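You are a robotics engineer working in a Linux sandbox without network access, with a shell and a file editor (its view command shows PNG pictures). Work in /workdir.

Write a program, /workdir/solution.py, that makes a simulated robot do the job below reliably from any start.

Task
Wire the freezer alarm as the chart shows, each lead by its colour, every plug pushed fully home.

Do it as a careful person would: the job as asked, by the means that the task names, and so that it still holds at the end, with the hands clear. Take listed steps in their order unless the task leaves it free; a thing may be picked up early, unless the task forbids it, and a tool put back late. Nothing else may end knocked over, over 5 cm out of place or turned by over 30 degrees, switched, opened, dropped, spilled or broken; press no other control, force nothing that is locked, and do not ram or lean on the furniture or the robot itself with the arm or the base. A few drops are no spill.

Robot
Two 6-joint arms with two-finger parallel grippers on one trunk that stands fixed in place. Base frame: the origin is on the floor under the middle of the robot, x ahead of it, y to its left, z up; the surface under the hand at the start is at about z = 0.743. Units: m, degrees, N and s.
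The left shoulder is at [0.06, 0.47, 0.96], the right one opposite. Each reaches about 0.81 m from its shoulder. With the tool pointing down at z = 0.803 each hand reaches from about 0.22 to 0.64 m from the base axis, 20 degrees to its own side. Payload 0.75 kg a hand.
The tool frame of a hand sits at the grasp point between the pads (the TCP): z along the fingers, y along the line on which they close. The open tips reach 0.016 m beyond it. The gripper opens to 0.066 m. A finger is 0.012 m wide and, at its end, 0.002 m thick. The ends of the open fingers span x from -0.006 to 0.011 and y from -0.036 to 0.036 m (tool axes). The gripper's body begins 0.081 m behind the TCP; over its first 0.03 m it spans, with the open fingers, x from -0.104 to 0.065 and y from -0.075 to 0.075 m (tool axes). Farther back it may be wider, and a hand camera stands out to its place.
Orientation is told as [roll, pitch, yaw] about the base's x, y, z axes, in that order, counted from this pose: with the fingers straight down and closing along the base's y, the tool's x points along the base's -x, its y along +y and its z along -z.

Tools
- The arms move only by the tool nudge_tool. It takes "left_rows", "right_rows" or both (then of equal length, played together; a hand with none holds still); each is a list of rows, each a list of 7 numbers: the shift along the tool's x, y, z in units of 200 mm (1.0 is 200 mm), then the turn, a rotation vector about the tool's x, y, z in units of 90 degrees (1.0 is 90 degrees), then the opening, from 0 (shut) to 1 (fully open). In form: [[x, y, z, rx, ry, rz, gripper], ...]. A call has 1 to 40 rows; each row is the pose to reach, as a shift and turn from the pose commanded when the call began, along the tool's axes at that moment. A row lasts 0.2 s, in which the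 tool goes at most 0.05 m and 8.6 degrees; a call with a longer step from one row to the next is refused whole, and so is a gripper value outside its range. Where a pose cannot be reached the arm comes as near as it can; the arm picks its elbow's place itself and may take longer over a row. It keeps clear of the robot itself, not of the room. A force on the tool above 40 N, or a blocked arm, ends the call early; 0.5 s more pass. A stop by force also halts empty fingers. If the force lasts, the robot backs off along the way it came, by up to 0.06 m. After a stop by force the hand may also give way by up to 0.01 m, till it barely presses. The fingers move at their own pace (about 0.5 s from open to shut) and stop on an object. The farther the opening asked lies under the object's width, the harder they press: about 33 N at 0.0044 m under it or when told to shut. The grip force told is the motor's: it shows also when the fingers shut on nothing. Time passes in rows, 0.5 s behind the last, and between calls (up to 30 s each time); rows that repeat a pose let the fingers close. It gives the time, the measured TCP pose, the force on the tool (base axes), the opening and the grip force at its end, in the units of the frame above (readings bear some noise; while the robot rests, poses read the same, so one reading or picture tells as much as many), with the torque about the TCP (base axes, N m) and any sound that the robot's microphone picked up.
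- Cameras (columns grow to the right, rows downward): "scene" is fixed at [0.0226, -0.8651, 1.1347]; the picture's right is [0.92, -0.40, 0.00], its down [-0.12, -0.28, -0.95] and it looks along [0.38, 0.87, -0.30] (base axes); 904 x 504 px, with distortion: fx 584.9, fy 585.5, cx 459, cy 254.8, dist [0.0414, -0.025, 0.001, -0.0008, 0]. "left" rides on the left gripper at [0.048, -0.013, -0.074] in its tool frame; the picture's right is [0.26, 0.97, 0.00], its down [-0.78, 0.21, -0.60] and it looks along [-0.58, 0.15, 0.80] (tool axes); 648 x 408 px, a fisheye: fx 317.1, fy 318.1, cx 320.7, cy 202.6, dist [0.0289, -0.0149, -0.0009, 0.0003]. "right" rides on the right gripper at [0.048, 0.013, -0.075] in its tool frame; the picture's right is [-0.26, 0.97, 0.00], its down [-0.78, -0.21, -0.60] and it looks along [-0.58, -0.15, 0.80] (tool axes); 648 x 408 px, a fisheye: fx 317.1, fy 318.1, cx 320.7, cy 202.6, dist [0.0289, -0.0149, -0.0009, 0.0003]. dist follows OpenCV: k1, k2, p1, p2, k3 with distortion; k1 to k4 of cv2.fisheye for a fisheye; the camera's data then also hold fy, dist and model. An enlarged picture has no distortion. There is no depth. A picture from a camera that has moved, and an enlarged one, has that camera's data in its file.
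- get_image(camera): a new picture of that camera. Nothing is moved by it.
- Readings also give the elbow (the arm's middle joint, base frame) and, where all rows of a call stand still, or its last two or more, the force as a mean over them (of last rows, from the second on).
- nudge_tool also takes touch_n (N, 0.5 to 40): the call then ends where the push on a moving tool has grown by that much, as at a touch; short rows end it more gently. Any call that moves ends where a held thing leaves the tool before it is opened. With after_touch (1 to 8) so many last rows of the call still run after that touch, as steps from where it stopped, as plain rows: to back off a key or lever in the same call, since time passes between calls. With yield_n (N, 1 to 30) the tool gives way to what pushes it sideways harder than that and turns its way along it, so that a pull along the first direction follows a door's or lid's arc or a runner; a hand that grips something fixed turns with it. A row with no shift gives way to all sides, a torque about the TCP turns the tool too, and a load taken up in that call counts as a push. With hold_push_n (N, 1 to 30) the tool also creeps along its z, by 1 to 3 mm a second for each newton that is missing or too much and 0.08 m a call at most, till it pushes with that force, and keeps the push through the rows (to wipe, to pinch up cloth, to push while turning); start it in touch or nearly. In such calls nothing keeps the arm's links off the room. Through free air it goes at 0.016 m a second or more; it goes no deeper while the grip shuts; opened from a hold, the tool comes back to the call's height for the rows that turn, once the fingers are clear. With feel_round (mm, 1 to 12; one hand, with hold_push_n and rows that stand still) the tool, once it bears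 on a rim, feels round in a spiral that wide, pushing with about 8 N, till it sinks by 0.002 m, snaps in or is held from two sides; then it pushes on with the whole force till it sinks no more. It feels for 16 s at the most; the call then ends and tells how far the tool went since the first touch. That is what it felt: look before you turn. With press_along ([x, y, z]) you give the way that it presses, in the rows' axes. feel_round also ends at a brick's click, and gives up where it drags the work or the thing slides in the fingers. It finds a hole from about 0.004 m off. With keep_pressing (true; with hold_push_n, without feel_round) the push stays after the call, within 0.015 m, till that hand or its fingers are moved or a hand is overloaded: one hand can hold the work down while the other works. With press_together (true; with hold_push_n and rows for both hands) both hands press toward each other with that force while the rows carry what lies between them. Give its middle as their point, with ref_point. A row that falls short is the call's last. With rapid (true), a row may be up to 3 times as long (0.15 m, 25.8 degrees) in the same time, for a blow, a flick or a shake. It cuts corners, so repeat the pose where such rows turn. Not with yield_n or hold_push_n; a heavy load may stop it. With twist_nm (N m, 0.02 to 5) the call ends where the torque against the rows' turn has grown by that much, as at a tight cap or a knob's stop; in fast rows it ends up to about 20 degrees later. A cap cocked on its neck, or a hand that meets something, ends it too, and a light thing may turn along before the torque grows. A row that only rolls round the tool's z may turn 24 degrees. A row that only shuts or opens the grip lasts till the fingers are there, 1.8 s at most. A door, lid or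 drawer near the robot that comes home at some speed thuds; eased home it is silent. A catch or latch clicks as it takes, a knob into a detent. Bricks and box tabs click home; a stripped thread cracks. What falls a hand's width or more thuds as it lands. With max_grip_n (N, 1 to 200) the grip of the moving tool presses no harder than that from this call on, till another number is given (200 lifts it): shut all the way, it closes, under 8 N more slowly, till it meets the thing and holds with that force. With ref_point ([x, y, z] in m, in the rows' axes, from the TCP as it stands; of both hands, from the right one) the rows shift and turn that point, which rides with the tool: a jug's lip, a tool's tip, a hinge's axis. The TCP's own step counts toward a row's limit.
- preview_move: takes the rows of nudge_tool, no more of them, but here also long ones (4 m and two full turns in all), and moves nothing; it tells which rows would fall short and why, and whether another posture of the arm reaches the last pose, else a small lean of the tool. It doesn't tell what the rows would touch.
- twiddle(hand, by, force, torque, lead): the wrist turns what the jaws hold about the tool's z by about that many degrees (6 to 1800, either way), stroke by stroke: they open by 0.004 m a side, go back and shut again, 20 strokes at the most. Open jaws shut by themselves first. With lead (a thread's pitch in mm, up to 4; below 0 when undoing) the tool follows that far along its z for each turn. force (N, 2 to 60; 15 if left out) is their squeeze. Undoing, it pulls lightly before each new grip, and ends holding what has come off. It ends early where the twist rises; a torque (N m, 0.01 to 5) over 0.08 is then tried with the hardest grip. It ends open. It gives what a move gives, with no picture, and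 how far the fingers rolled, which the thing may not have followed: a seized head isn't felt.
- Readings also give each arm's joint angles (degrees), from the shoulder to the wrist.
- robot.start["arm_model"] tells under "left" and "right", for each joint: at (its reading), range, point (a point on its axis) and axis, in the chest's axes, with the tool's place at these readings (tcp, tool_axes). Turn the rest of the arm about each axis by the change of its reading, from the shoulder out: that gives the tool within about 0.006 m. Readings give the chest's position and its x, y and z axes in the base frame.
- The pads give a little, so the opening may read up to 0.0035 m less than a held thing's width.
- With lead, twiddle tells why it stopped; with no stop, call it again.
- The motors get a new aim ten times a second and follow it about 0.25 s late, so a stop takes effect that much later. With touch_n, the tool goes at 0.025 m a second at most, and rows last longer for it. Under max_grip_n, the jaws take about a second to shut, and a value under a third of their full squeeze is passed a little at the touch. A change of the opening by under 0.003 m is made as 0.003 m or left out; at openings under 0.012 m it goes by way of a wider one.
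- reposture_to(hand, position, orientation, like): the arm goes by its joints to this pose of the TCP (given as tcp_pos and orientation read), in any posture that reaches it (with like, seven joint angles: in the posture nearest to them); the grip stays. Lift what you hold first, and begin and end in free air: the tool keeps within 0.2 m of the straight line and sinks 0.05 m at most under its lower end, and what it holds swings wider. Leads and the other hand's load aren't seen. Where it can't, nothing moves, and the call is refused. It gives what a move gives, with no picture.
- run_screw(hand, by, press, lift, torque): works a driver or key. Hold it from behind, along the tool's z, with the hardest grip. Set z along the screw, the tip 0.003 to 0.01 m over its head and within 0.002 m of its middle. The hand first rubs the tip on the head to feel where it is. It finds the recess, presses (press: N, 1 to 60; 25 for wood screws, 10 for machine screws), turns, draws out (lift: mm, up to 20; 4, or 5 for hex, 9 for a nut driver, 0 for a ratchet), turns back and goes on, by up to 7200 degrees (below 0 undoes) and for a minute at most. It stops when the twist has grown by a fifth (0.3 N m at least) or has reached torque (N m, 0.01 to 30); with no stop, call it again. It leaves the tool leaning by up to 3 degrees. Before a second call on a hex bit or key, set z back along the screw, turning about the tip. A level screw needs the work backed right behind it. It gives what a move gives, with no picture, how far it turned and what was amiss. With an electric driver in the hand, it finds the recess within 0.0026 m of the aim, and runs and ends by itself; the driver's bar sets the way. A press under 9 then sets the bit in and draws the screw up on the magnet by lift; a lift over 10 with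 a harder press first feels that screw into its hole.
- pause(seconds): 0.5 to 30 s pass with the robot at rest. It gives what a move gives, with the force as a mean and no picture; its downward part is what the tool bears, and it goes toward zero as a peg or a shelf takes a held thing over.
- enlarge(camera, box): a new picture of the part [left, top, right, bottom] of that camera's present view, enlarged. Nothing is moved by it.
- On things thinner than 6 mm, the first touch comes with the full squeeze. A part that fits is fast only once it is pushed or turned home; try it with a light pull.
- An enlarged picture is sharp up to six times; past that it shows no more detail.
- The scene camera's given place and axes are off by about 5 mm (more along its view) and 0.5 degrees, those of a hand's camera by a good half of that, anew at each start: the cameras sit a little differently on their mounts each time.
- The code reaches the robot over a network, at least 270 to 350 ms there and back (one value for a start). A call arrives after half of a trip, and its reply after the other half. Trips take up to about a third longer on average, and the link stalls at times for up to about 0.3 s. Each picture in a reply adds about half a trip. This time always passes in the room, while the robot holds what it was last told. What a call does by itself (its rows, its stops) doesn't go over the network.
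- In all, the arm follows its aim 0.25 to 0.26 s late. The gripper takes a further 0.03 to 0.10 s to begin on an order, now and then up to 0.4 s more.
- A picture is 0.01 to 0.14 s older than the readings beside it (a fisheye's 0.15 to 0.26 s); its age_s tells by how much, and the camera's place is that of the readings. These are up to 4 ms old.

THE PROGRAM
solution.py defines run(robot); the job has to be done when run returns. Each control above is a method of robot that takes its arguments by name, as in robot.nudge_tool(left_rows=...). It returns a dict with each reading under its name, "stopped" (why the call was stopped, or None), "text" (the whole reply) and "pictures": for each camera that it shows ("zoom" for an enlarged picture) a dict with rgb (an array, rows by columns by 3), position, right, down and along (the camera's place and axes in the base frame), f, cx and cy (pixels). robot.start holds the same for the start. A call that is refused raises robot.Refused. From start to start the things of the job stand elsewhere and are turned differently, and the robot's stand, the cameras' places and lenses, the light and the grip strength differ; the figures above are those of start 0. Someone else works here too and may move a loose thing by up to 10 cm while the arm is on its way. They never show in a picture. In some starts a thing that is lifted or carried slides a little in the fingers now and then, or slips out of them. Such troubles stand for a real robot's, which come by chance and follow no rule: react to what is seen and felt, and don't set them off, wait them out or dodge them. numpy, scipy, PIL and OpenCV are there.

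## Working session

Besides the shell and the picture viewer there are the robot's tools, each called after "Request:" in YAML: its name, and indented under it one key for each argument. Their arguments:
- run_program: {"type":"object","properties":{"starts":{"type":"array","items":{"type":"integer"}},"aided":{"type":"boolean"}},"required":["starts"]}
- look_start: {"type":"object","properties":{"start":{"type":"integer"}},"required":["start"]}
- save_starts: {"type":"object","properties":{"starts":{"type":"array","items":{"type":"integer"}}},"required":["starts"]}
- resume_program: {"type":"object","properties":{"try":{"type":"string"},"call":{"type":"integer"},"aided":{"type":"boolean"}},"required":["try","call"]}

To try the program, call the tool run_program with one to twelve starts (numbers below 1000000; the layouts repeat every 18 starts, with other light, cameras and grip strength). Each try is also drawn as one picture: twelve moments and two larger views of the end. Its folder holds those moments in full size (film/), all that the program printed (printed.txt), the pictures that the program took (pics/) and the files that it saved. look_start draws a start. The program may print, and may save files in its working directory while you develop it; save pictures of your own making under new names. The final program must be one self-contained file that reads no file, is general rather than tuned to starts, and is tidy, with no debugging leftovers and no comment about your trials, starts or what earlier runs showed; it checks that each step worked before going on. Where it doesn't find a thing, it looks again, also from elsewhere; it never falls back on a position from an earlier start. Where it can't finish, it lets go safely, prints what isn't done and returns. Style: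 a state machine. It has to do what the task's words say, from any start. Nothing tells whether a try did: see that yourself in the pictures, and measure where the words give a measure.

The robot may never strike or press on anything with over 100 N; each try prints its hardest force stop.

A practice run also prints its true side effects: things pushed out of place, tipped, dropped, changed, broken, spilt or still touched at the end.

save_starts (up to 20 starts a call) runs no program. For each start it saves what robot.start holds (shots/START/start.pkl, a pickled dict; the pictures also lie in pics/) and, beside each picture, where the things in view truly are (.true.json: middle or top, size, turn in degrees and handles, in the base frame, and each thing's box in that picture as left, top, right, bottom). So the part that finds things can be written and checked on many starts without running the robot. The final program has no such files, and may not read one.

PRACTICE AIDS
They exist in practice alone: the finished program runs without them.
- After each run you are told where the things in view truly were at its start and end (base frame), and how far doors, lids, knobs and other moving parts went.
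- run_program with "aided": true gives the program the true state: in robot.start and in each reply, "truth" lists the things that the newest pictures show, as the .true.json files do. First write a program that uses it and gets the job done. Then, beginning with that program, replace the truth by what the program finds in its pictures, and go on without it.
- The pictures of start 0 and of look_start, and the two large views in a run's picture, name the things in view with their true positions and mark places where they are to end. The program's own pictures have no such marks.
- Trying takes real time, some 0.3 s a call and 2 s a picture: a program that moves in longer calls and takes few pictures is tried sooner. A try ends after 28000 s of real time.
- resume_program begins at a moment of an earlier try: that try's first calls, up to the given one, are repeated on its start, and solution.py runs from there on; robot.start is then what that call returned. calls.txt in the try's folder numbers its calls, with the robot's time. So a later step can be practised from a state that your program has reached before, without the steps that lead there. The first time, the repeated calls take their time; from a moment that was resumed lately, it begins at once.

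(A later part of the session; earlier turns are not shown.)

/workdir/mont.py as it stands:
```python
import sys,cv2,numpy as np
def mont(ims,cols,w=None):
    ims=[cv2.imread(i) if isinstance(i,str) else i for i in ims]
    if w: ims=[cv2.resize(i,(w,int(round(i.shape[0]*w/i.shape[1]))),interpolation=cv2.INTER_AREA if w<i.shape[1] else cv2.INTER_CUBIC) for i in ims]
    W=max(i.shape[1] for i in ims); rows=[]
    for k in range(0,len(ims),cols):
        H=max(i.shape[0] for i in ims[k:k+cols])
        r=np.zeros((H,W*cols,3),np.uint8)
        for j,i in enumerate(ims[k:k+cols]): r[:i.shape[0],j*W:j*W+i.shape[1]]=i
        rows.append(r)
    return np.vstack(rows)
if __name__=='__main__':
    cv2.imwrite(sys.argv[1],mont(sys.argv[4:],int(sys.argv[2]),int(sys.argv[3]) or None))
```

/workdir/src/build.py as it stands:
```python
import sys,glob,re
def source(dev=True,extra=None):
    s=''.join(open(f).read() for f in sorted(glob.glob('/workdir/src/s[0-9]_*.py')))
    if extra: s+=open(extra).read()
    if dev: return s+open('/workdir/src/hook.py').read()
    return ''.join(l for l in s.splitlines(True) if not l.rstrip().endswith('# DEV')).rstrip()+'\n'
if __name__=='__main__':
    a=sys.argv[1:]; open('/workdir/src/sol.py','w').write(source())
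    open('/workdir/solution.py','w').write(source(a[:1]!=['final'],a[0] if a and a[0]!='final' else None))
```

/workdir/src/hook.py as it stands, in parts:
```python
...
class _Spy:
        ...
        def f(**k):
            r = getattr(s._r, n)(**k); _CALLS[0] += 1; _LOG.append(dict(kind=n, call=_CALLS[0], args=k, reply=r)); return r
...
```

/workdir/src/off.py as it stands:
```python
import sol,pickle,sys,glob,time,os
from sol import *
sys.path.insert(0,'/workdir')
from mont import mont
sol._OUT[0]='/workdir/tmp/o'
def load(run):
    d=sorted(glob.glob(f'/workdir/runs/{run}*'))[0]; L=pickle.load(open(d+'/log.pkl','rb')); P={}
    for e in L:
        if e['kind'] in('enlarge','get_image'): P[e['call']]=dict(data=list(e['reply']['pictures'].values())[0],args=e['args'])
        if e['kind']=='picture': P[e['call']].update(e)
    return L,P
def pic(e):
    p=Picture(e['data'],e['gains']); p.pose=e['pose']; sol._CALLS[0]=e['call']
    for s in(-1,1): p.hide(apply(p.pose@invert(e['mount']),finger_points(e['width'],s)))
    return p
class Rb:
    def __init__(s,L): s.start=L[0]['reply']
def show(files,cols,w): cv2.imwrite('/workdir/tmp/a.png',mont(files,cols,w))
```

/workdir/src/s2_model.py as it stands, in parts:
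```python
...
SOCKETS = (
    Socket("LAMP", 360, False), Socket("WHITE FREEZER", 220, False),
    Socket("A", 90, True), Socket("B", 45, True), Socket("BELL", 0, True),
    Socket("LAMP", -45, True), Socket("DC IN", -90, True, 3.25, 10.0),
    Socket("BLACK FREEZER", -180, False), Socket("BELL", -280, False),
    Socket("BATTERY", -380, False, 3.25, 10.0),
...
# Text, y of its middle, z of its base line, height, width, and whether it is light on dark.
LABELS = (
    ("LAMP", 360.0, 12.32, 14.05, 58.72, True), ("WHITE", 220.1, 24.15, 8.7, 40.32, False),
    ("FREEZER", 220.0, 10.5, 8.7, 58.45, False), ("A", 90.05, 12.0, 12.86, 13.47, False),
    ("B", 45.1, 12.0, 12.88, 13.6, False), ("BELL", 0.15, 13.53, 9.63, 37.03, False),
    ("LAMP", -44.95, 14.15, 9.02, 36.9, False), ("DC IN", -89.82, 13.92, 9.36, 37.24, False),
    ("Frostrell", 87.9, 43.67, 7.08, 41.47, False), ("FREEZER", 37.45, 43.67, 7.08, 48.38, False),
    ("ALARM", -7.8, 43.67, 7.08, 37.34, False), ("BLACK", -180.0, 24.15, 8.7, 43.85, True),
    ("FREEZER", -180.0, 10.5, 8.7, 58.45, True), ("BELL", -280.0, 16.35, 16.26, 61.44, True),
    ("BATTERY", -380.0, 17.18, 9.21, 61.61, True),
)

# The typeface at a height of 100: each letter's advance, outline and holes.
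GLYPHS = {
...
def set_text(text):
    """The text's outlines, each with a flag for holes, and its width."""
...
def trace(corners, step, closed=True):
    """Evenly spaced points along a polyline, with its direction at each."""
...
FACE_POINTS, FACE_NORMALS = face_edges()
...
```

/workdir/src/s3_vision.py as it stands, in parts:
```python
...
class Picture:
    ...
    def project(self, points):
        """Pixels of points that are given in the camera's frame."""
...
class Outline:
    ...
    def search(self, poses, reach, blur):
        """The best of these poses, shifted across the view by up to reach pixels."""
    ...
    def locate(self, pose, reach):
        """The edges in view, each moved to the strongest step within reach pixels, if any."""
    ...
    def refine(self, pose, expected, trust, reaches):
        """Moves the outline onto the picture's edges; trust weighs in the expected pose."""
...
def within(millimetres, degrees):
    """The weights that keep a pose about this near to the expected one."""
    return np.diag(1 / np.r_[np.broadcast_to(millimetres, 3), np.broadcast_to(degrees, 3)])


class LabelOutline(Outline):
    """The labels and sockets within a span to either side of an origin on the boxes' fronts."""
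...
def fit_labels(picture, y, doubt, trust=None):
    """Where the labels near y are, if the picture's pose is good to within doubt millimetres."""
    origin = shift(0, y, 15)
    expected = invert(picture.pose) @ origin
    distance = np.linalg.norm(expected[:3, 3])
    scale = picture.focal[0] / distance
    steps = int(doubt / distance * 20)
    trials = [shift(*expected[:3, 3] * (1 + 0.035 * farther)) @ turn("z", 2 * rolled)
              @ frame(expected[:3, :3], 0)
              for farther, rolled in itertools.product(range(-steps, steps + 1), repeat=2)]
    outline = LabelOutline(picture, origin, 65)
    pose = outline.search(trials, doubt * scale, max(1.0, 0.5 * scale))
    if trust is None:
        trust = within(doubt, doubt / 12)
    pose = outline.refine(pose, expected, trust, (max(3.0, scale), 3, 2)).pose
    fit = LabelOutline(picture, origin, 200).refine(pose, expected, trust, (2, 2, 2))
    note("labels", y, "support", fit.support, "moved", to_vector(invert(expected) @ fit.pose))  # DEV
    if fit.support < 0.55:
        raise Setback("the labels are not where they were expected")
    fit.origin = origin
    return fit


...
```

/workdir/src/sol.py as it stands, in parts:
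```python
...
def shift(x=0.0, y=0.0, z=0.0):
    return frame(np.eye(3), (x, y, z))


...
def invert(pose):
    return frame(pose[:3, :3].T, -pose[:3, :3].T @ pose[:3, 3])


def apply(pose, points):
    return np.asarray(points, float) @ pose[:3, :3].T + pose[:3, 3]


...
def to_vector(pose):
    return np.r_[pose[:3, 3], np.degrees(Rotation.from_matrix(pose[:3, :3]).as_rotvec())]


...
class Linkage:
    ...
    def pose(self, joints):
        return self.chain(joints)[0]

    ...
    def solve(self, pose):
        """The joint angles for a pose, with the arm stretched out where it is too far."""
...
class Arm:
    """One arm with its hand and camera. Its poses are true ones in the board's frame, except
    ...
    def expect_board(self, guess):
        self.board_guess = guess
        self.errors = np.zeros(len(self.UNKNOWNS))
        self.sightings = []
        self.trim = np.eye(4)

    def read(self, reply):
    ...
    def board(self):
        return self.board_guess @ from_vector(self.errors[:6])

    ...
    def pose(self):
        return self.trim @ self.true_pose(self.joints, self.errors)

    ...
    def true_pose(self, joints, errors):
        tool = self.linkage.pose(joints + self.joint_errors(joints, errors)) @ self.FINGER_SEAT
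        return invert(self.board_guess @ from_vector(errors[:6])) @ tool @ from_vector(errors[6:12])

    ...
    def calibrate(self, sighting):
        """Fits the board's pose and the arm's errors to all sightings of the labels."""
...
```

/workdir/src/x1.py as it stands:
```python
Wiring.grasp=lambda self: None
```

```bash
cd /workdir/src; sed -i 's/^WORK_AREA = .*/WORK_AREA = ((-297, -628), (40, 628))/; s/^TABLE_HEIGHT = .*/TABLE_HEIGHT = 740.0/' s2_model.py; python3 build.py x1.py; cat > t4.py <<'E'
from off import *
import re
sol.note=lambda *a:0; sol.draw=lambda *a:0
# label id of each face point
ids=[]
for i,(text,mid,base,h,w,light) in enumerate(LABELS):
    o,ln=set_text(text)
    for c,hole in o: ids+=[i]*len(trace(np.c_[mid-(c[:,0]/ln-.5)*w,base+c[:,1]*h/100],.8)[0])
an=np.linspace(0,2*np.pi,24,endpoint=False)
for i,s in enumerate(SOCKETS): ids+=[len(LABELS)+i]*len(trace(s.radius*np.c_[np.cos(an),np.sin(an)],.8)[0])
ids=np.array(ids); assert len(ids)==len(FACE_POINTS); tree=KDTree(FACE_POINTS)
D=[]
for run in ['014_start0']+[f'015_start{s}' for s in (1,6,7,12,14,17)]:
    L,P=load(run+'/../'+run); txt=open(f'../runs/{run}/printed.txt').read()
    for c,y in re.findall(r'#(\d+) labels (-?\d+)',txt):
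        e=P[int(c)]; p=pic(e); f=fit_labels(p,int(y),60 if abs(int(y))==250 else 25); p.pose=f.origin@invert(f.pose); obs=[]
        for yy,sp in((360,50),(220,50),(0,125),(-180,45),(-280,45),(-380,45)):
            if abs(yy-int(y))>200: continue
            o=shift(0,yy,15); q=invert(p.pose)@o; O=LabelOutline(p,o,sp)
            try:
                g=O.refine(O.search([q],8,1),q,within(5,1),(3,3,2,2)); pts,tg,nr,n=O.locate(g.pose,2.5)
            except Setback: continue
            if g.support>.75 and n>150: k=tree.query(pts+o[:3,3])[1]; obs.append((k,tg,nr))
        p.rgb=p.free=None
        D.append(dict(run=run,arm=e['arm'],call=c,p=p,joints=e['joints'],mount=e['mount'],board=e['board'],obs=[np.concatenate(x) for x in zip(*obs)]))
pickle.dump((D,ids),open('../tmp/ba.pkl','wb')); print(len(D)); print(D[0]['p'].centre,D[0]['p'].focal,D[0]['p'].size)
E
sed -i "s#d=sorted(glob.glob(f'/workdir/runs/{run}\*'))\[0\]#d=sorted(glob.glob(f'/workdir/runs/{run}*'),key=len)[0]#" off.py; time python3 t4.py
cat > t5.py <<'E'
from off import *
from scipy.sparse import lil_matrix
D,ids=pickle.load(open('../tmp/ba.pkl','rb')); NL=ids.max()+1
cen=np.array([(0,l[1],l[2]) for l in LABELS]+[(0,s.y,0) for s in SOCKETS])
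keys=sorted({(d['run'],d['arm']) for d in D}); L,_=load('014'); arms={n:Arm(Rb(L),n) for n in('left','right')}
NA=27; G=NL*4
def res_one(d,g,v):
    a=arms[d['arm']]; a.board_guess=B[d['run'],d['arm']]
    k,tg,nr=[x[::3] for x in d['obs']]; i=ids[k]; m=g.reshape(-1,4)[i]; P=FACE_POINTS[k].copy(); P[:,1:]+=m[:,:2]+(P-cen[i])[:,1:]*m[:,2:]/100
    q=apply(invert(a.true_pose(d['joints'],v[:24]*a.UNKNOWNS)@d['mount']),P); q[:,:2]*=1+v[24]/100
    return ((d['p'].project(q)-tg)*nr).sum(1)+v[25]
B={(d['run'],d['arm']):d['board'] for d in D}
g=np.zeros(G); V=np.zeros((len(keys),NA)); gp=np.r_[np.tile([1,1,3,3],len(LABELS)),np.tile([.01,.01,10,10],len(SOCKETS))]
FS=float(sys.argv[1]); vp=np.r_[np.ones(24),FS,1,1]
for it in range(9):
    sc=max(.5,30/3**it); N=G+V.size; H=np.diag(np.r_[1/gp**2,np.tile(1/vp**2,len(keys))]); b=H@np.r_[g,V.ravel()]; R={}
    for d in D:
        j=keys.index((d['run'],d['arm'])); r=res_one(d,g,V[j]); R.setdefault(j,[]).append(np.median(abs(r)))
        cols=[4*i+c for i in np.unique(ids[d['obs'][0]]) for c in range(4)] if it>2 else []
        J=np.array([(res_one(d,g+1e-3*np.eye(G)[c],V[j])-r)/1e-3 for c in cols]+[(res_one(d,g,V[j]+1e-4*np.eye(NA)[c])-r)/1e-4 for c in range(NA)]).T
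        cols=cols+list(G+NA*j+np.arange(NA)); w=.1/(sc**2+r**2); H[np.ix_(cols,cols)]+=J.T@(J*w[:,None]); b[cols]+=J.T@(w*r)
    s=-np.linalg.solve(H,b); g+=s[:G]; V+=s[G:].reshape(V.shape)
for j,k in enumerate(keys): e=V[j,:24]*Arm.UNKNOWNS; print(k,np.array(R[j]),'f,bias',V[j,24:26],'seat',e[6:12],'sag',e[19:23]*1e5)
for i in range(NL): print(LABELS[i] if i<len(LABELS) else SOCKETS[i-len(LABELS)],g.reshape(-1,4)[i])
pickle.dump(g,open('../tmp/g.pkl','wb'))
E
time python3 t5.py 2
```

```text
94
[315.2 505.4] [408.7 408.7] [648 648]
('014_start0', 'left') [0.23 0.24 0.32 0.27 0.26 0.25 0.27] f,bias [0.05 0.06] seat [-0.21  0.5   0.68 -0.21 -0.15 -0.07] sag [-0.37 -1.65  5.01  5.96]
('014_start0', 'right') [0.18 0.22 0.18 0.25 0.17 0.23 0.26] f,bias [-0.11 -0.09] seat [ 0.44  0.19  0.68 -0.14 -0.24 -0.05] sag [ 0.44 -1.44  4.23  0.04]
('015_start1', 'left') [0.23 0.23 0.28 0.19 0.24 0.23 0.27] f,bias [0.02 0.04] seat [-0.23 -0.55 -3.71  0.15 -0.02  0.03] sag [-1.61  0.97  0.99 -1.94]
('015_start1', 'right') [0.21 0.35 0.2  0.23 0.23 0.3  0.27] f,bias [ 0.27 -0.27] seat [ 0.83 -0.   -0.03  0.01  0.19  0.  ] sag [-0.55 -1.    1.4   0.2 ]
('015_start12', 'left') [0.18 0.22 0.24 0.21 0.25] f,bias [-0.05  0.04] seat [ 0.36  0.9  -2.71  0.27  0.09 -0.06] sag [-1.89 -3.05 -1.79  1.34]
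('015_start12', 'right') [0.16 0.29 0.18 0.24 0.18 0.26 0.17] f,bias [-0.45 -0.21] seat [ 0.55 -0.17 -0.72 -0.22 -0.42  0.06] sag [-0.41  1.95  4.4   0.21]
('015_start14', 'left') [0.2  0.22 0.22 0.2  0.24] f,bias [0.03 0.05] seat [ 0.89 -0.34 -0.11 -0.07  0.03 -0.03] sag [-0.34 -0.65 -1.14  0.59]
('015_start14', 'right') [0.22 0.34 0.22 0.24 0.21 0.52 0.25] f,bias [ 0.62 -0.22] seat [ 2.07  1.29 -0.1   0.12  0.29 -0.01] sag [-0.71 -2.26 -3.99  0.07]
('015_start17', 'left') [0.17 0.17 0.38 0.23 0.24 0.18 0.26] f,bias [0.26 0.07] seat [ 0.93 -1.07 -1.6   0.04  0.13  0.07] sag [-0.31  2.12 -1.12 -1.71]
('015_start17', 'right') [0.14 0.2  0.21 0.21 0.17 0.18 0.15] f,bias [-0.04 -0.1 ] seat [ 0.18  0.48 -1.48 -0.14  0.03 -0.03] sag [-0.44 -0.97 -0.84 -1.27]
('015_start6', 'left') [0.24 0.24 0.26 0.34 0.24 0.24 0.36] f,bias [0.01 0.05] seat [ 1.11  0.36 -0.22 -0.01  0.09  0.02] sag [-1.91 -2.81  0.6   0.85]
('015_start6', 'right') [0.26 0.38 0.35 0.35 0.28 0.34 0.34] f,bias [ 0.18 -0.28] seat [ 1.76  1.62 -1.77 -0.51 -0.26 -0.  ] sag [-1.97 -0.98  8.61 -3.82]
('015_start7', 'left') [0.18 0.15 0.19 0.28 0.12 0.15 0.23] f,bias [-0.03  0.08] seat [ 1.24 -0.27  2.17 -0.07 -0.06 -0.03] sag [-0.5  -1.66  2.72  0.92]
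('015_start7', 'right') [0.19 0.35 0.16 0.21 0.17 0.28 0.22] f,bias [ 0.18 -0.26] seat [ 0.05  0.01 -0.67  0.19 -0.05  0.07] sag [ 0.31 -1.    2.28  0.97]
('LAMP', 360.0, 12.32, 14.05, 58.72, True) [ 0.37  0.4  -1.87  1.7 ]
('WHITE', 220.1, 24.15, 8.7, 40.32, False) [0.25 0.23 0.06 0.11]
('FREEZER', 220.0, 10.5, 8.7, 58.45, False) [ 0.33  0.18 -0.05  1.1 ]
('A', 90.05, 12.0, 12.86, 13.47, False) [0.17 0.19 0.81 0.05]
('B', 45.1, 12.0, 12.88, 13.6, False) [ 0.2   0.23 -1.42  0.72]
('BELL', 0.15, 13.53, 9.63, 37.03, False) [ 0.11  0.31 -0.08  1.71]
('LAMP', -44.95, 14.15, 9.02, 36.9, False) [ 0.26  0.05 -0.33 -0.1 ]
('DC IN', -89.82, 13.92, 9.36, 37.24, False) [ 0.17  0.1  -0.06  0.63]
('Frostrell', 87.9, 43.67, 7.08, 41.47, False) [ 0.11  0.14 -0.1   3.13]
('FREEZER', 37.45, 43.67, 7.08, 48.38, False) [ 0.07  0.1  -0.03  3.68]
('ALARM', -7.8, 43.67, 7.08, 37.34, False) [ 0.06  0.18 -0.09  1.  ]
('BLACK', -180.0, 24.15, 8.7, 43.85, True) [ 0.24  0.09 -0.01  2.49]
('FREEZER', -180.0, 10.5, 8.7, 58.45, True) [0.24 0.07 0.   2.86]
('BELL', -280.0, 16.35, 16.26, 61.44, True) [0.14 0.17 0.05 0.31]
('BATTERY', -380.0, 17.18, 9.21, 61.61, True) [0.12 0.1  0.14 1.98]
the LAMP box [ 0.    0.   -4.27 -5.93]
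the WHITE FREEZER box [ 0.    0.   -1.41 -0.14]
the alarm's A [ 0.    0.   -0.12  1.37]
the alarm's B [ 0.   -0.    0.72  0.2 ]
the alarm's BELL [ 0.   -0.    0.56 -0.25]
the alarm's LAMP [-0.   -0.    1.83  0.35]
the alarm's DC IN [-0.    0.    0.77 -1.49]
the BLACK FREEZER box [ -0.    -0.   -11.08 -10.97]
the BELL box [-0.   -0.   -2.82 -9.14]
the BATTERY box [-0.    0.   -7.72 -9.87]
real	0m21.895s
user	0m22.012s
sys	0m0.180s

real	0m12.831s
user	0m23.081s
sys	0m0.061s
```

```bash
cd /workdir/src; python3 - <<'E'
s=open('s2_model.py').read()
a=s.index("LABELS = ("); b=s.index("# The typeface")
s=s[:a]+'''LABELS = (
    ("LAMP", 360.35, 12.72, 14.25, 57.62, True), ("WHITE", 220.35, 24.38, 8.72, 40.34, False),
    ("FREEZER", 220.33, 10.68, 8.78, 58.42, False), ("A", 90.22, 12.19, 12.87, 13.55, False),
    ("B", 45.3, 12.23, 12.93, 13.45, False), ("BELL", 0.26, 13.84, 9.77, 37.0, False),
    ("LAMP", -44.69, 14.2, 9.02, 36.78, False), ("DC IN", -89.65, 14.02, 9.41, 37.22, False),
    ("Frostrell", 88.0, 43.83, 7.22, 41.43, False), ("FREEZER", 37.52, 43.83, 7.22, 48.37, False),
    ("ALARM", -7.74, 43.83, 7.22, 37.31, False), ("BLACK", -179.76, 24.28, 8.85, 43.85, True),
    ("FREEZER", -179.76, 10.62, 8.85, 58.45, True), ("BELL", -279.86, 16.52, 16.3, 61.47, True),
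    ("BATTERY", -379.88, 17.3, 9.35, 61.69, True),
)

'''+s[b:]
open('s2_model.py','w').write(s)
s=open('s3_vision.py').read()
s=s.replace('''    pose = outline.refine(pose, expected, trust, (max(3.0, scale), 3, 2)).pose
    fit = LabelOutline(picture, origin, 200).refine(pose, expected, trust, (2, 2, 2))
''','''    fit = outline.refine(pose, expected, trust, (max(3.0, scale), 3, 2.5))
    for span in (125, 200):
        fit = LabelOutline(picture, origin, span).refine(fit.pose, expected, trust, (3, 2.5, 2.5))
''')
open('s3_vision.py','w').write(s)
E
python3 build.py; cat > t3.py <<'E'
from off import *
import re
sol.note=lambda *a:0; sol.draw=lambda *a:0
for run in ['014_start0']+[f'015_start{s}' for s in (1,6,14)]:
  L,P=load(run); txt=open(f'../runs/{run}/printed.txt').read()
  for name in('left','right'):
    C=[(int(c),int(y)) for c,y in re.findall(r'#(\d+) labels (-?\d+)',txt) if P[int(c)]['arm']==name]
    a=Arm(Rb(L),name); a.expect_board(P[C[0][0]]['board']); a.mount=P[C[0][0]]['mount']; S=[]
    for c,y in C:
        e=P[c]; p=pic(e); a.joints=e['joints']; p.pose=a.pose@a.mount
        f=fit_labels(p,y,(60,35,20)[min(len(a.sightings),2)]); a.calibrate(f); S.append(f.support)
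    R=np.array([to_vector(invert(s.pose)@invert(a.true_pose(j,a.errors)@a.mount)@s.origin) for j,s in a.sightings])
    print(run,name,np.array(S),abs(R).max(0),a.board[:3,3])
E
python3 t3.py
```

```text
014_start0 left [0.95 0.94 0.96 0.9  0.88 0.92 0.84] [0.27 0.37 0.33 0.07 0.31 0.06] [549.87  -5.51 787.75]
014_start0 right [0.98 0.95 0.98 0.94 0.95 0.96 0.87] [0.24 0.19 0.15 0.05 0.25 0.07] [539.25 -23.7  788.99]
015_start1 left [0.93 0.94 0.96 0.91 0.88 0.93 0.84] [0.47 0.34 0.28 0.18 0.38 0.2 ] [527.15 -42.9  783.2 ]
015_start1 right [0.95 0.9  0.96 0.88 0.93 0.93 0.8 ] [0.17 0.15 0.13 0.08 0.62 0.06] [548.62 -29.83 782.85]
015_start6 left [0.95 0.94 0.96 0.91 0.8  0.92 0.85] [0.2  0.32 0.22 0.07 0.31 0.11] [529.92 -11.81 792.46]
015_start6 right [0.93 0.86 0.94 0.84 0.92 0.91 0.76] [0.51 0.48 0.44 0.14 1.21 0.08] [516.95   2.02 790.8 ]
015_start14 left [0.94 0.94 0.96 0.89 0.86] [0.06 0.05 0.09 0.07 0.2  0.04] [ 508.34 -148.25  777.59]
015_start14 right [0.97 0.92 0.97 0.8  0.93 0.94 0.83] [0.12 0.75 0.24 0.1  0.47 0.04] [ 503.   -144.03  777.83]
```

Request:
run_program:
  starts: [0,17]
  aided: true

```text
start 0: the program ran to its end; ended at 1997 s after 1340 calls; force stops 3, the hardest at 40 N; side effects: none; picture: runs/016_start0/film.png
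truly, at the start (base frame, m): green lead middle [0.351, -0.156, 0.746]; green plug middle [0.368, 0.098, 0.749], turned -4.0 degrees; green plug middle [0.334, -0.409, 0.749], turned 176.0 degrees; yellow lead middle [0.437, 0.157, 0.746]; yellow plug middle [0.468, 0.369, 0.749], turned -8.0 degrees; yellow plug middle [0.406, -0.055, 0.749], turned 172.0 degrees; purple lead middle [0.46, -0.188, 0.746]; purple plug middle [0.478, 0.065, 0.749], turned -4.0 degrees; purple plug middle [0.444, -0.441, 0.749], turned 176.0 degrees; orange lead middle [0.351, 0.079, 0.746]; orange plug middle [0.426, 0.373, 0.749], turned -14.0 degrees; orange plug middle [0.276, -0.216, 0.749], turned 166.0 degrees; red lead middle [0.463, -0.021, 0.746]; red plug middle [0.522, 0.224, 0.749], turned -14.0 degrees; red plug middle [0.403, -0.266, 0.749], turned 166.0 degrees
truly, at the end (base frame, m): green lead middle [0.407, -0.05, 0.764]; green plug middle [0.538, 0.072, 0.788], turned -96.0 degrees; green plug middle [0.507, -0.197, 0.788], turned -97.0 degrees; yellow lead middle [0.438, 0.126, 0.764]; yellow plug middle [0.552, 0.201, 0.788], turned -97.0 degrees; yellow plug middle [0.533, 0.027, 0.788], turned -96.0 degrees; purple lead middle [0.366, -0.16, 0.757]; purple plug middle [0.523, -0.017, 0.787], turned 82.0 degrees; purple plug middle [0.4, -0.286, 0.749], turned 92.0 degrees; orange lead middle [0.377, 0.146, 0.755]; orange plug middle [0.477, 0.353, 0.749], turned -82.0 degrees; orange plug middle [0.517, -0.062, 0.789], turned -98.0 degrees; red lead middle [0.399, -0.228, 0.758]; red plug middle [0.512, -0.107, 0.787], turned -97.0 degrees; red plug middle [0.482, -0.395, 0.787], turned -97.0 degrees
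-106,-280) 12deg s1.14; (24,-34) -4deg s1.07; (15,34) 4deg s1.05; (-13,71) -180deg s0.72;
#1310 STATE choose
#1310 STATE scan
#1311   reply ['stops so far: 7, the hardest at 40 N']
#1313   reply ['stops so far: 7, the hardest at 40 N']
#1315   reply ['stops so far: 7, the hardest at 40 N']
#1316   reply ['stops so far: 7, the hardest at 40 N']
#1318   reply ['stops so far: 7, the hardest at 40 N']
#1319 red (26,-374) 4deg s1.11; (26,-86) 4deg s1.09; (26,-426) -4deg s0.99; (26,-136) -4deg s0.87; (8,-30) 12deg s0.79;
#1319 orange (-109,364) 12deg s1.18; (-42,34) -4deg s0.98; (-40,-22) -20deg s0.82; (-158,21) 164deg s0.75;
#1319 purple (-108,-283) 4deg s1.16; (26,-20) -4deg s1.11; (26,22) 4deg s1.08; (16,-65) 148deg s0.90; (26,71) -4deg s0.78; (-20,70) -172deg s0.68;
#1319 STATE choose
#1319 STATE scan
#1320   reply ['stops so far: 7, the hardest at 40 N']
#1322   reply ['stops so far: 7, the hardest at 40 N']
#1324   reply ['stops so far: 7, the hardest at 40 N']
#1325   reply ['stops so far: 7, the hardest at 40 N']
#1327   reply ['stops so far: 7, the hardest at 40 N']
#1328 red (26,-374) 4deg s1.11; (26,-62) 4deg s1.09; (25,-124) -4deg s1.04; (26,-426) -4deg s0.99;
#1328 orange (-109,364) 12deg s1.18; (-42,34) -4deg s0.98; (-40,-22) -20deg s0.82; (-158,21) 164deg s0.75;
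#1328 purple (-108,-283) 4deg s1.16; (26,-20) -4deg s1.11; (26,22) 4deg s1.08; (16,-65) 148deg s0.90; (26,71) -4deg s0.78; (-20,70) -172deg s0.68;
#1328 STATE choose
#1328 STATE scan
#1329   reply ['stops so far: 7, the hardest at 40 N']
#1331   reply ['stops so far: 7, the hardest at 40 N']
#1333   reply ['stops so far: 7, the hardest at 40 N']
#1334   reply ['stops so far: 7, the hardest at 40 N']
#1336   reply ['stops so far: 7, the hardest at 40 N']
#1337 red (26,-374) 4deg s1.11; (26,-62) 4deg s1.09; (25,-124) -4deg s1.04; (26,-426) -4deg s0.99; (-12,-49) 172deg s0.68;
#1337 orange (-109,364) 12deg s1.18; (-42,34) -4deg s0.98; (-40,-22) -20deg s0.82; (-86,23) -180deg s0.79; (-158,21) 164deg s0.75;
#1337 purple (-108,-283) 4deg s1.16; (26,-20) -4deg s1.11; (26,22) 4deg s1.08; (24,-61) -20deg s0.97; (26,71) -4deg s0.78; (-12,54) 172deg s0.68;
#1337 STATE choose
#1337 STATE finish
Not done: no plug is home in the LAMP box, the alarm's BELL, the alarm's LAMP, the alarm's DC IN, the BELL box, the BATTERY box.
#1338   reply ['stops so far: 7, the hardest at 40 N']
#1339   reply ['stops so far: 7, the hardest at 40 N']
#1340   reply ['stops so far: 7, the hardest at 40 N']
real 2372 cpu 153

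start 17: the program ran to its end; ended at 2999 s after 2187 calls; force stops 3, the hardest at 40 N; side effects: none; picture: runs/016_start17/film.png
truly, at the start (base frame, m): green lead middle [0.283, -0.16, 0.747]; green plug middle [0.264, 0.093, 0.751], turned 5.0 degrees; green plug middle [0.304, -0.413, 0.751], turned -175.0 degrees; yellow lead middle [0.356, 0.098, 0.747]; yellow plug middle [0.346, 0.312, 0.751], turned 3.0 degrees; yellow plug middle [0.367, -0.116, 0.751], turned -177.0 degrees; purple lead middle [0.388, -0.033, 0.747]; purple plug middle [0.377, 0.221, 0.751], turned 3.0 degrees; purple plug middle [0.402, -0.286, 0.751], turned -177.0 degrees; orange lead middle [0.286, 0.061, 0.747]; orange plug middle [0.304, 0.364, 0.751], turned 1.0 degrees; orange plug middle [0.275, -0.241, 0.751], turned 175.0 degrees; red lead middle [0.31, -0.019, 0.748]; red plug middle [0.255, 0.226, 0.751], turned 7.0 degrees; red plug middle [0.36, -0.265, 0.751], turned -173.0 degrees; wiring chart middle [0.699, -0.014, 0.926], turned -84.0 degrees
truly, at the end (base frame, m): green lead middle [0.357, -0.061, 0.766]; green plug middle [0.458, 0.087, 0.789], turned -82.0 degrees; green plug middle [0.49, -0.18, 0.789], turned -84.0 degrees; yellow lead middle [0.36, 0.106, 0.765]; yellow plug middle [0.452, 0.218, 0.789], turned -84.0 degrees; yellow plug middle [0.466, 0.043, 0.789], turned -84.0 degrees; purple lead middle [0.391, -0.111, 0.766]; purple plug middle [0.473, -0.001, 0.789], turned -85.0 degrees; purple plug middle [0.499, -0.279, 0.789], turned -86.0 degrees; orange lead middle [0.341, 0.128, 0.762]; orange plug middle [0.439, 0.357, 0.789], turned -85.0 degrees; orange plug middle [0.477, -0.046, 0.789], turned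 -84.0 degrees; red lead middle [0.338, -0.236, 0.757]; red plug middle [0.479, -0.091, 0.789], turned -87.0 degrees; red plug middle [0.418, -0.392, 0.751], turned -96.0 degrees
,22) 4deg s0.84; (-108,16) -172deg s0.66;
#2156 yellow (-40,-16) -20deg s0.75; (-37,268) 28deg s0.68; (-40,184) 4deg s0.66;
#2156 green (24,132) 4deg s0.95; (6,29) 4deg s0.79;
#2156 STATE choose
#2156 STATE scan
#2157   reply ['the left upper arm leant on something, up to 19 N', 'stops so far: 6, the hardest at 40 N']
#2158   reply ['stops so far: 6, the hardest at 40 N']
#2160   reply ['stops so far: 6, the hardest at 40 N']
#2162   reply ['stops so far: 6, the hardest at 40 N']
#2163   reply ['stops so far: 6, the hardest at 40 N']
#2165   reply ['stops so far: 6, the hardest at 40 N']
#2166 red (-102,-384) -12deg s1.17; (-20,-37) 28deg s0.66;
#2166 orange (-44,22) 4deg s0.84; (-40,-30) -12deg s0.74; (-108,16) -172deg s0.66;
#2166 yellow (-40,-16) -20deg s0.75; (-41,25) 4deg s0.72; (-37,268) 28deg s0.68; (-40,184) 4deg s0.66;
#2166 green (24,85) 4deg s1.12; (24,132) 4deg s0.95; (6,29) 4deg s0.79;
#2166 STATE choose
#2166 STATE scan
#2167   reply ['stops so far: 6, the hardest at 40 N']
#2169   reply ['stops so far: 6, the hardest at 40 N']
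#2171   reply ['stops so far: 6, the hardest at 40 N']
#2172   reply ['stops so far: 6, the hardest at 40 N']
#2174   reply ['stops so far: 6, the hardest at 40 N']
#2175 red (-102,-384) -12deg s1.17; (-20,-37) 28deg s0.66;
#2175 orange (-44,22) 4deg s0.84; (-40,-30) -12deg s0.74; (-108,16) -172deg s0.66;
#2175 yellow (-40,-16) -20deg s0.75; (-41,25) 4deg s0.72; (-37,268) 28deg s0.68; (-40,184) 4deg s0.66;
#2175 green (24,85) 4deg s1.12; (24,132) 4deg s0.95; (6,29) 4deg s0.79;
#2175 STATE choose
#2175 STATE scan
#2176   reply ['stops so far: 6, the hardest at 40 N']
#2178   reply ['stops so far: 6, the hardest at 40 N']
#2180   reply ['stops so far: 6, the hardest at 40 N']
#2181   reply ['stops so far: 6, the hardest at 40 N']
#2183   reply ['stops so far: 6, the hardest at 40 N']
#2184 red (-102,-384) -12deg s1.17; (-20,-37) 28deg s0.66;
#2184 orange (-42,10) 4deg s0.86; (-40,-30) -12deg s0.74; (-108,16) -172deg s0.66;
#2184 yellow (-42,-8) -20deg s0.76; (-37,268) 28deg s0.68; (-40,184) 4deg s0.66;
#2184 green (24,85) 4deg s1.12; (24,132) 4deg s0.95; (25,40) 4deg s0.88; (-14,25) -164deg s0.60;
#2184 STATE choose
#2184 STATE finish
Not done: no plug is home in the LAMP box, the alarm's A, the alarm's B, the alarm's LAMP, the BATTERY box.
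#2185   reply ['stops so far: 6, the hardest at 40 N']
#2186   reply ['stops so far: 6, the hardest at 40 N']
#2187   reply ['stops so far: 6, the hardest at 40 N']
real 3905 cpu 174
```

```bash
cd /workdir; for s in 0 17; do echo == $s; grep -vE "^#|^The " runs/016_start$s/printed.txt | cut -c1-110 | sort | uniq -c | sort -rn; done; grep -v "stops so far" runs/016_start0/printed.txt | awk '/STATE choose/{n++} n>=1&&n<=2' | cut -c1-150 | head -120
```

```text
== 0
      9 grasp: the orange plug is not where it was expected
      8 carry: too little of the thing is in view
      7 carry: the labels are not where they were expected
      3 push: the right arm was stopped: stopped in row 1 (right hand): the arm was blocked; the commanded pose is now
      3 lay_down: the right arm was stopped: stopped in row 3 (right hand): the force on the tool passed its limit at 
      1 regrip: the red plug is not where it was expected
      1 real 2372 cpu 153
      1 push: the right arm was stopped: stopped in row 2 (right hand): the arm was blocked; the commanded pose is now
      1 lay_down: the right arm was stopped: stopped in row 4 (right hand): the held thing left the tool; the commande
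      1 grasp: the red plug sits badly in the fingers
      1 Not done: no plug is home in the LAMP box, the alarm's BELL, the alarm's LAMP, the alarm's DC IN, the BELL box
== 17
      9 grasp: the yellow plug is not where it was expected
      8 grasp: the orange plug is not where it was expected
      5 back_off: the pin does not find the BATTERY box
      2 push: the left arm was stopped: stopped in row 1 (left hand): the arm was blocked; the commanded pose is now t
      2 lay_down: the right arm cannot reach its goal
      2 carry: the labels are not where they were expected
      1 regrip: the plug in the LAMP box does not go home
      1 real 3905 cpu 174
      1 push: the right arm was stopped: stopped in row 1 (right hand): the arm was blocked; the commanded pose is now
      1 lay_down: the right arm was stopped: stopped in row 3 (right hand): the force on the tool passed its limit at 
      1 lay_down: the left arm was stopped: stopped in row 4 (left hand): the force on the tool passed its limit at 40
      1 lay_down: the left arm was stopped: stopped in row 3 (left hand): the force on the tool passed its limit at 40
      1 grasp: the red plug sits badly in the fingers
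      1 align: the plug has slid in the fingers
      1 Not done: no plug is home in the LAMP box, the alarm's A, the alarm's B, the alarm's LAMP, the BATTERY box.
#53 STATE choose
#53 JOB red [-108.5 -259. ] -100.00 -> the BATTERY box right tilt 30.00 roll 0.00 along -13.48 cost 12.50 
#53 STATE grasp
#57 plug red support 0.84 filled 1.00 moved [ 2.17  2.42 -1.08 -0.    0.44  2.68]
#59 plug red support 0.93 filled 1.00 moved [-0.74 -0.12  1.33 -0.    0.27 -0.02]
#60   descend 13 [ 1.21 -0.51 -0.28 -0.35 -0.03 -0.49] plug z 0.42
#61   descend 6 [-0.06  0.28 -0.1  -0.47  0.26 -0.33] plug z 0.42
#62   descend 0 [-0.21 -0.45  0.68 -0.68  0.46 -0.35] plug z 0.42
#65 plug red support 0.99 filled 0.91 moved [-0.12 -0.25 -0.11  0.   -1.18 -0.75]
#65 held: tips at [-11.93   0.1   -3.14] tilt 28.81 width 11.50
#65 STATE carry
#68 labels -380 support 1.00 moved [-0.06  0.29  0.57 -0.21 -0.4  -0.09]
#68 calibration right [539.13 -23.14 789.09] -6.87 [ 0.7   0.25 -0.08 -0.22 -0.09 -0.05] [-0.    0.13 -0.28 -1.18  1.55 -2.85] worst 0.76
#70 plug red support 0.96 filled 1.00 moved [ 0.57 -0.36  0.09  0.   -1.35 -0.94]
#70 held: tips at [-12.57   0.16  -2.93] tilt 27.46 width 11.50
#70 labels -380 support 0.94 moved [ 1.04  0.05 -0.41  0.18 -0.23  0.27]
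#70 TIP [-22.94   0.62   0.18] was [-22.41   0.68  -0.67] angles [-0.86  0.17]
#70 STATE align
#71   step -15 [-15.11   0.52   0.02]
#72   step -12 [-11.72   0.09  -0.35]
#73   step -9 [-9.57 -0.04  0.37]
#74 plug red support 0.99 filled 1.00 moved [-0.44 -0.32  0.14  0.    0.78 -0.91]
#74 held: tips at [-12.09   0.13  -3.24] tilt 28.24 width 11.50
#74 labels -380 support 0.98 moved [ 0.45 -0.15 -0.21  0.   -0.09 -0.02]
#74 TIP [-10.52   0.15   0.78] was [-9.61 -0.04  0.56] angles [-0.02  0.01]
#75   step -6.50 [-6.15  0.19 -0.59]
#76   step -4 [-3.98  0.18 -0.45]
#77   step -1.50 [-2.08  0.63 -0.22]
#79 plug red support 0.91 filled 1.00 moved [-1.24 -0.16  0.53  0.    1.58 -0.96]
#79 held: tips at [-10.74  -0.02  -4.07] tilt 29.82 width 11.50
#79 labels -380 support 1.00 moved [-0.01 -0.09 -0.42  0.05 -0.09 -0.01]
#79 TIP [ 0.21  1.37 -0.02] was [ 1.48  1.12 -0.67] angles [ 1.93 -0.2 ]
#79 STATE push
#80   push 2.00 [ 0.24  1.42 -0.02] F 7.54 w 11.50 
#81   push 4.00 [ 0.31  1.38 -0.06] F 12.83 w 11.50 
#82   push 6.00 [2.48 0.22 0.93] F 6.17 w 11.50 
#83   push 6.00 [2.53 0.23 0.86] F 12.55 w 11.50 
#84   push 8.00 [ 3.07 -0.21  0.93] F 14.80 w 11.50 
#85   push 10.00 [ 3.41 -0.23  0.96] F 14.37 w 11.50 
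#86   push 12.00 [ 3.93 -0.02  0.93] F 16.44 w 11.50 
#87   push 14.00 [4.38 0.05 0.88] F 20.35 w 11.50 
#88   push 16.00 [ 5.86 -0.14  1.16] F 16.92 w 11.50 
#89   reply ['heard: snap']
#89   push 18.00 [ 7.38 -0.12  1.04] F 19.62 w 11.50 snap
#90   push 18.00 [ 8.83 -0.06  1.18] F 20.99 w 11.50 
#91   push 20.00 [ 9.17 -0.21  0.93] F 26.46 w 11.50 
#92   push 22.00 [ 9.33 -0.25  1.08] F 28.10 w 11.50 
#92 STATE release
#96 labels -380 support 1.00 moved [-0.2   0.29  0.54  0.02 -0.31 -0.13]
#96 plug red support 0.94 filled 0.98 moved [-1.06  0.01  1.01 -0.    3.29 -0.49]
#96 SEATED the BATTERY box [-1.06  0.01  1.01 -0.    3.29 -0.49]
#96 STATE regrip
#102 plug red support 0.19 filled 1.00 moved [-1.98  0.39 -2.46  0.    0.65  1.03]
regrip: the red plug is not where it was expected
#102 STATE recover
#102 STATE lay_down
#103   reply ['stopped in row 4 (right hand): the held thing left the tool; the commanded pose is now the measured one']
lay_down: the right arm was stopped: stopped in row 4 (right hand): the held thing left the tool; the commanded pose is now the measured one
#103 STATE recover
#104 STATE scan
#112 red (-62,52) 76deg s1.09; (24,-400) -4deg s1.05;
#112 orange (-240,-224) -100deg s1.23; (-156,374) 84deg s1.19;
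#112 yellow (-130,-50) -92deg s1.16; (-112,380) 84deg s1.16;
#112 green (-181,94) 92deg s1.19; (-160,-410) -84deg s1.15;
#112 purple (-48,-430) -84deg s1.12; (-74,72) 92deg s1.10;
#112 STATE choose
#112 JOB red [-62.5  52.5] 76.00 -> the alarm's DC IN right tilt 30.00 roll -16.00 along -14.50 cost 33.84 
#112 STATE grasp
#116 plug red support 0.78 filled 1.00 moved [-4.5   0.11 -0.07  0.    2.02  0.66]
#118 plug red support 0.80 filled 1.00 moved [ 0.31  0.09  0.42 -0.   -0.78  0.19]
#119   descend 13 [-1.22 -0.26 -0.02 -0.01  1.13 -0.22] plug z 0.64
#120   descend 6 [-0.66 -1.35 -0.42 -0.01  1.03 -0.2 ] plug z 0.64
#121   descend 0 [-2.15 -1.83 -2.24  0.16  0.87 -0.05] plug z 0.64
#124 plug red support 0.88 filled 1.00 moved [-0.92 -0.83 -4.27  0.   -0.57 -3.2 ]
#124 held: tips at [-12.08   0.15   2.66] tilt 29.38 width 11.30
grasp: the red plug sits badly in the fingers
#124 STATE recover
#124 STATE lay_down
#130 STATE scan
#139 red (-114,36) 84deg s1.13; (26,-399) 4deg s1.06; (-122,-16) -108deg s0.72;
#139 orange (-240,-222) -100deg s1.26; (-154,377) 84deg s1.19; (-128,-50) -92deg s0.87;
#139 yellow (-112,377) 84deg s1.17; (-126,-6) -76deg s0.81; (-125,-58) -84deg s0.75;
#139 green (-180,94) 92deg s1.20; (-159,-410) -84deg s1.15;
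#139 purple (-62,-428) -76deg s1.12; (-98,71) 76deg s1.09; (-112,0) 92deg s0.76;
```

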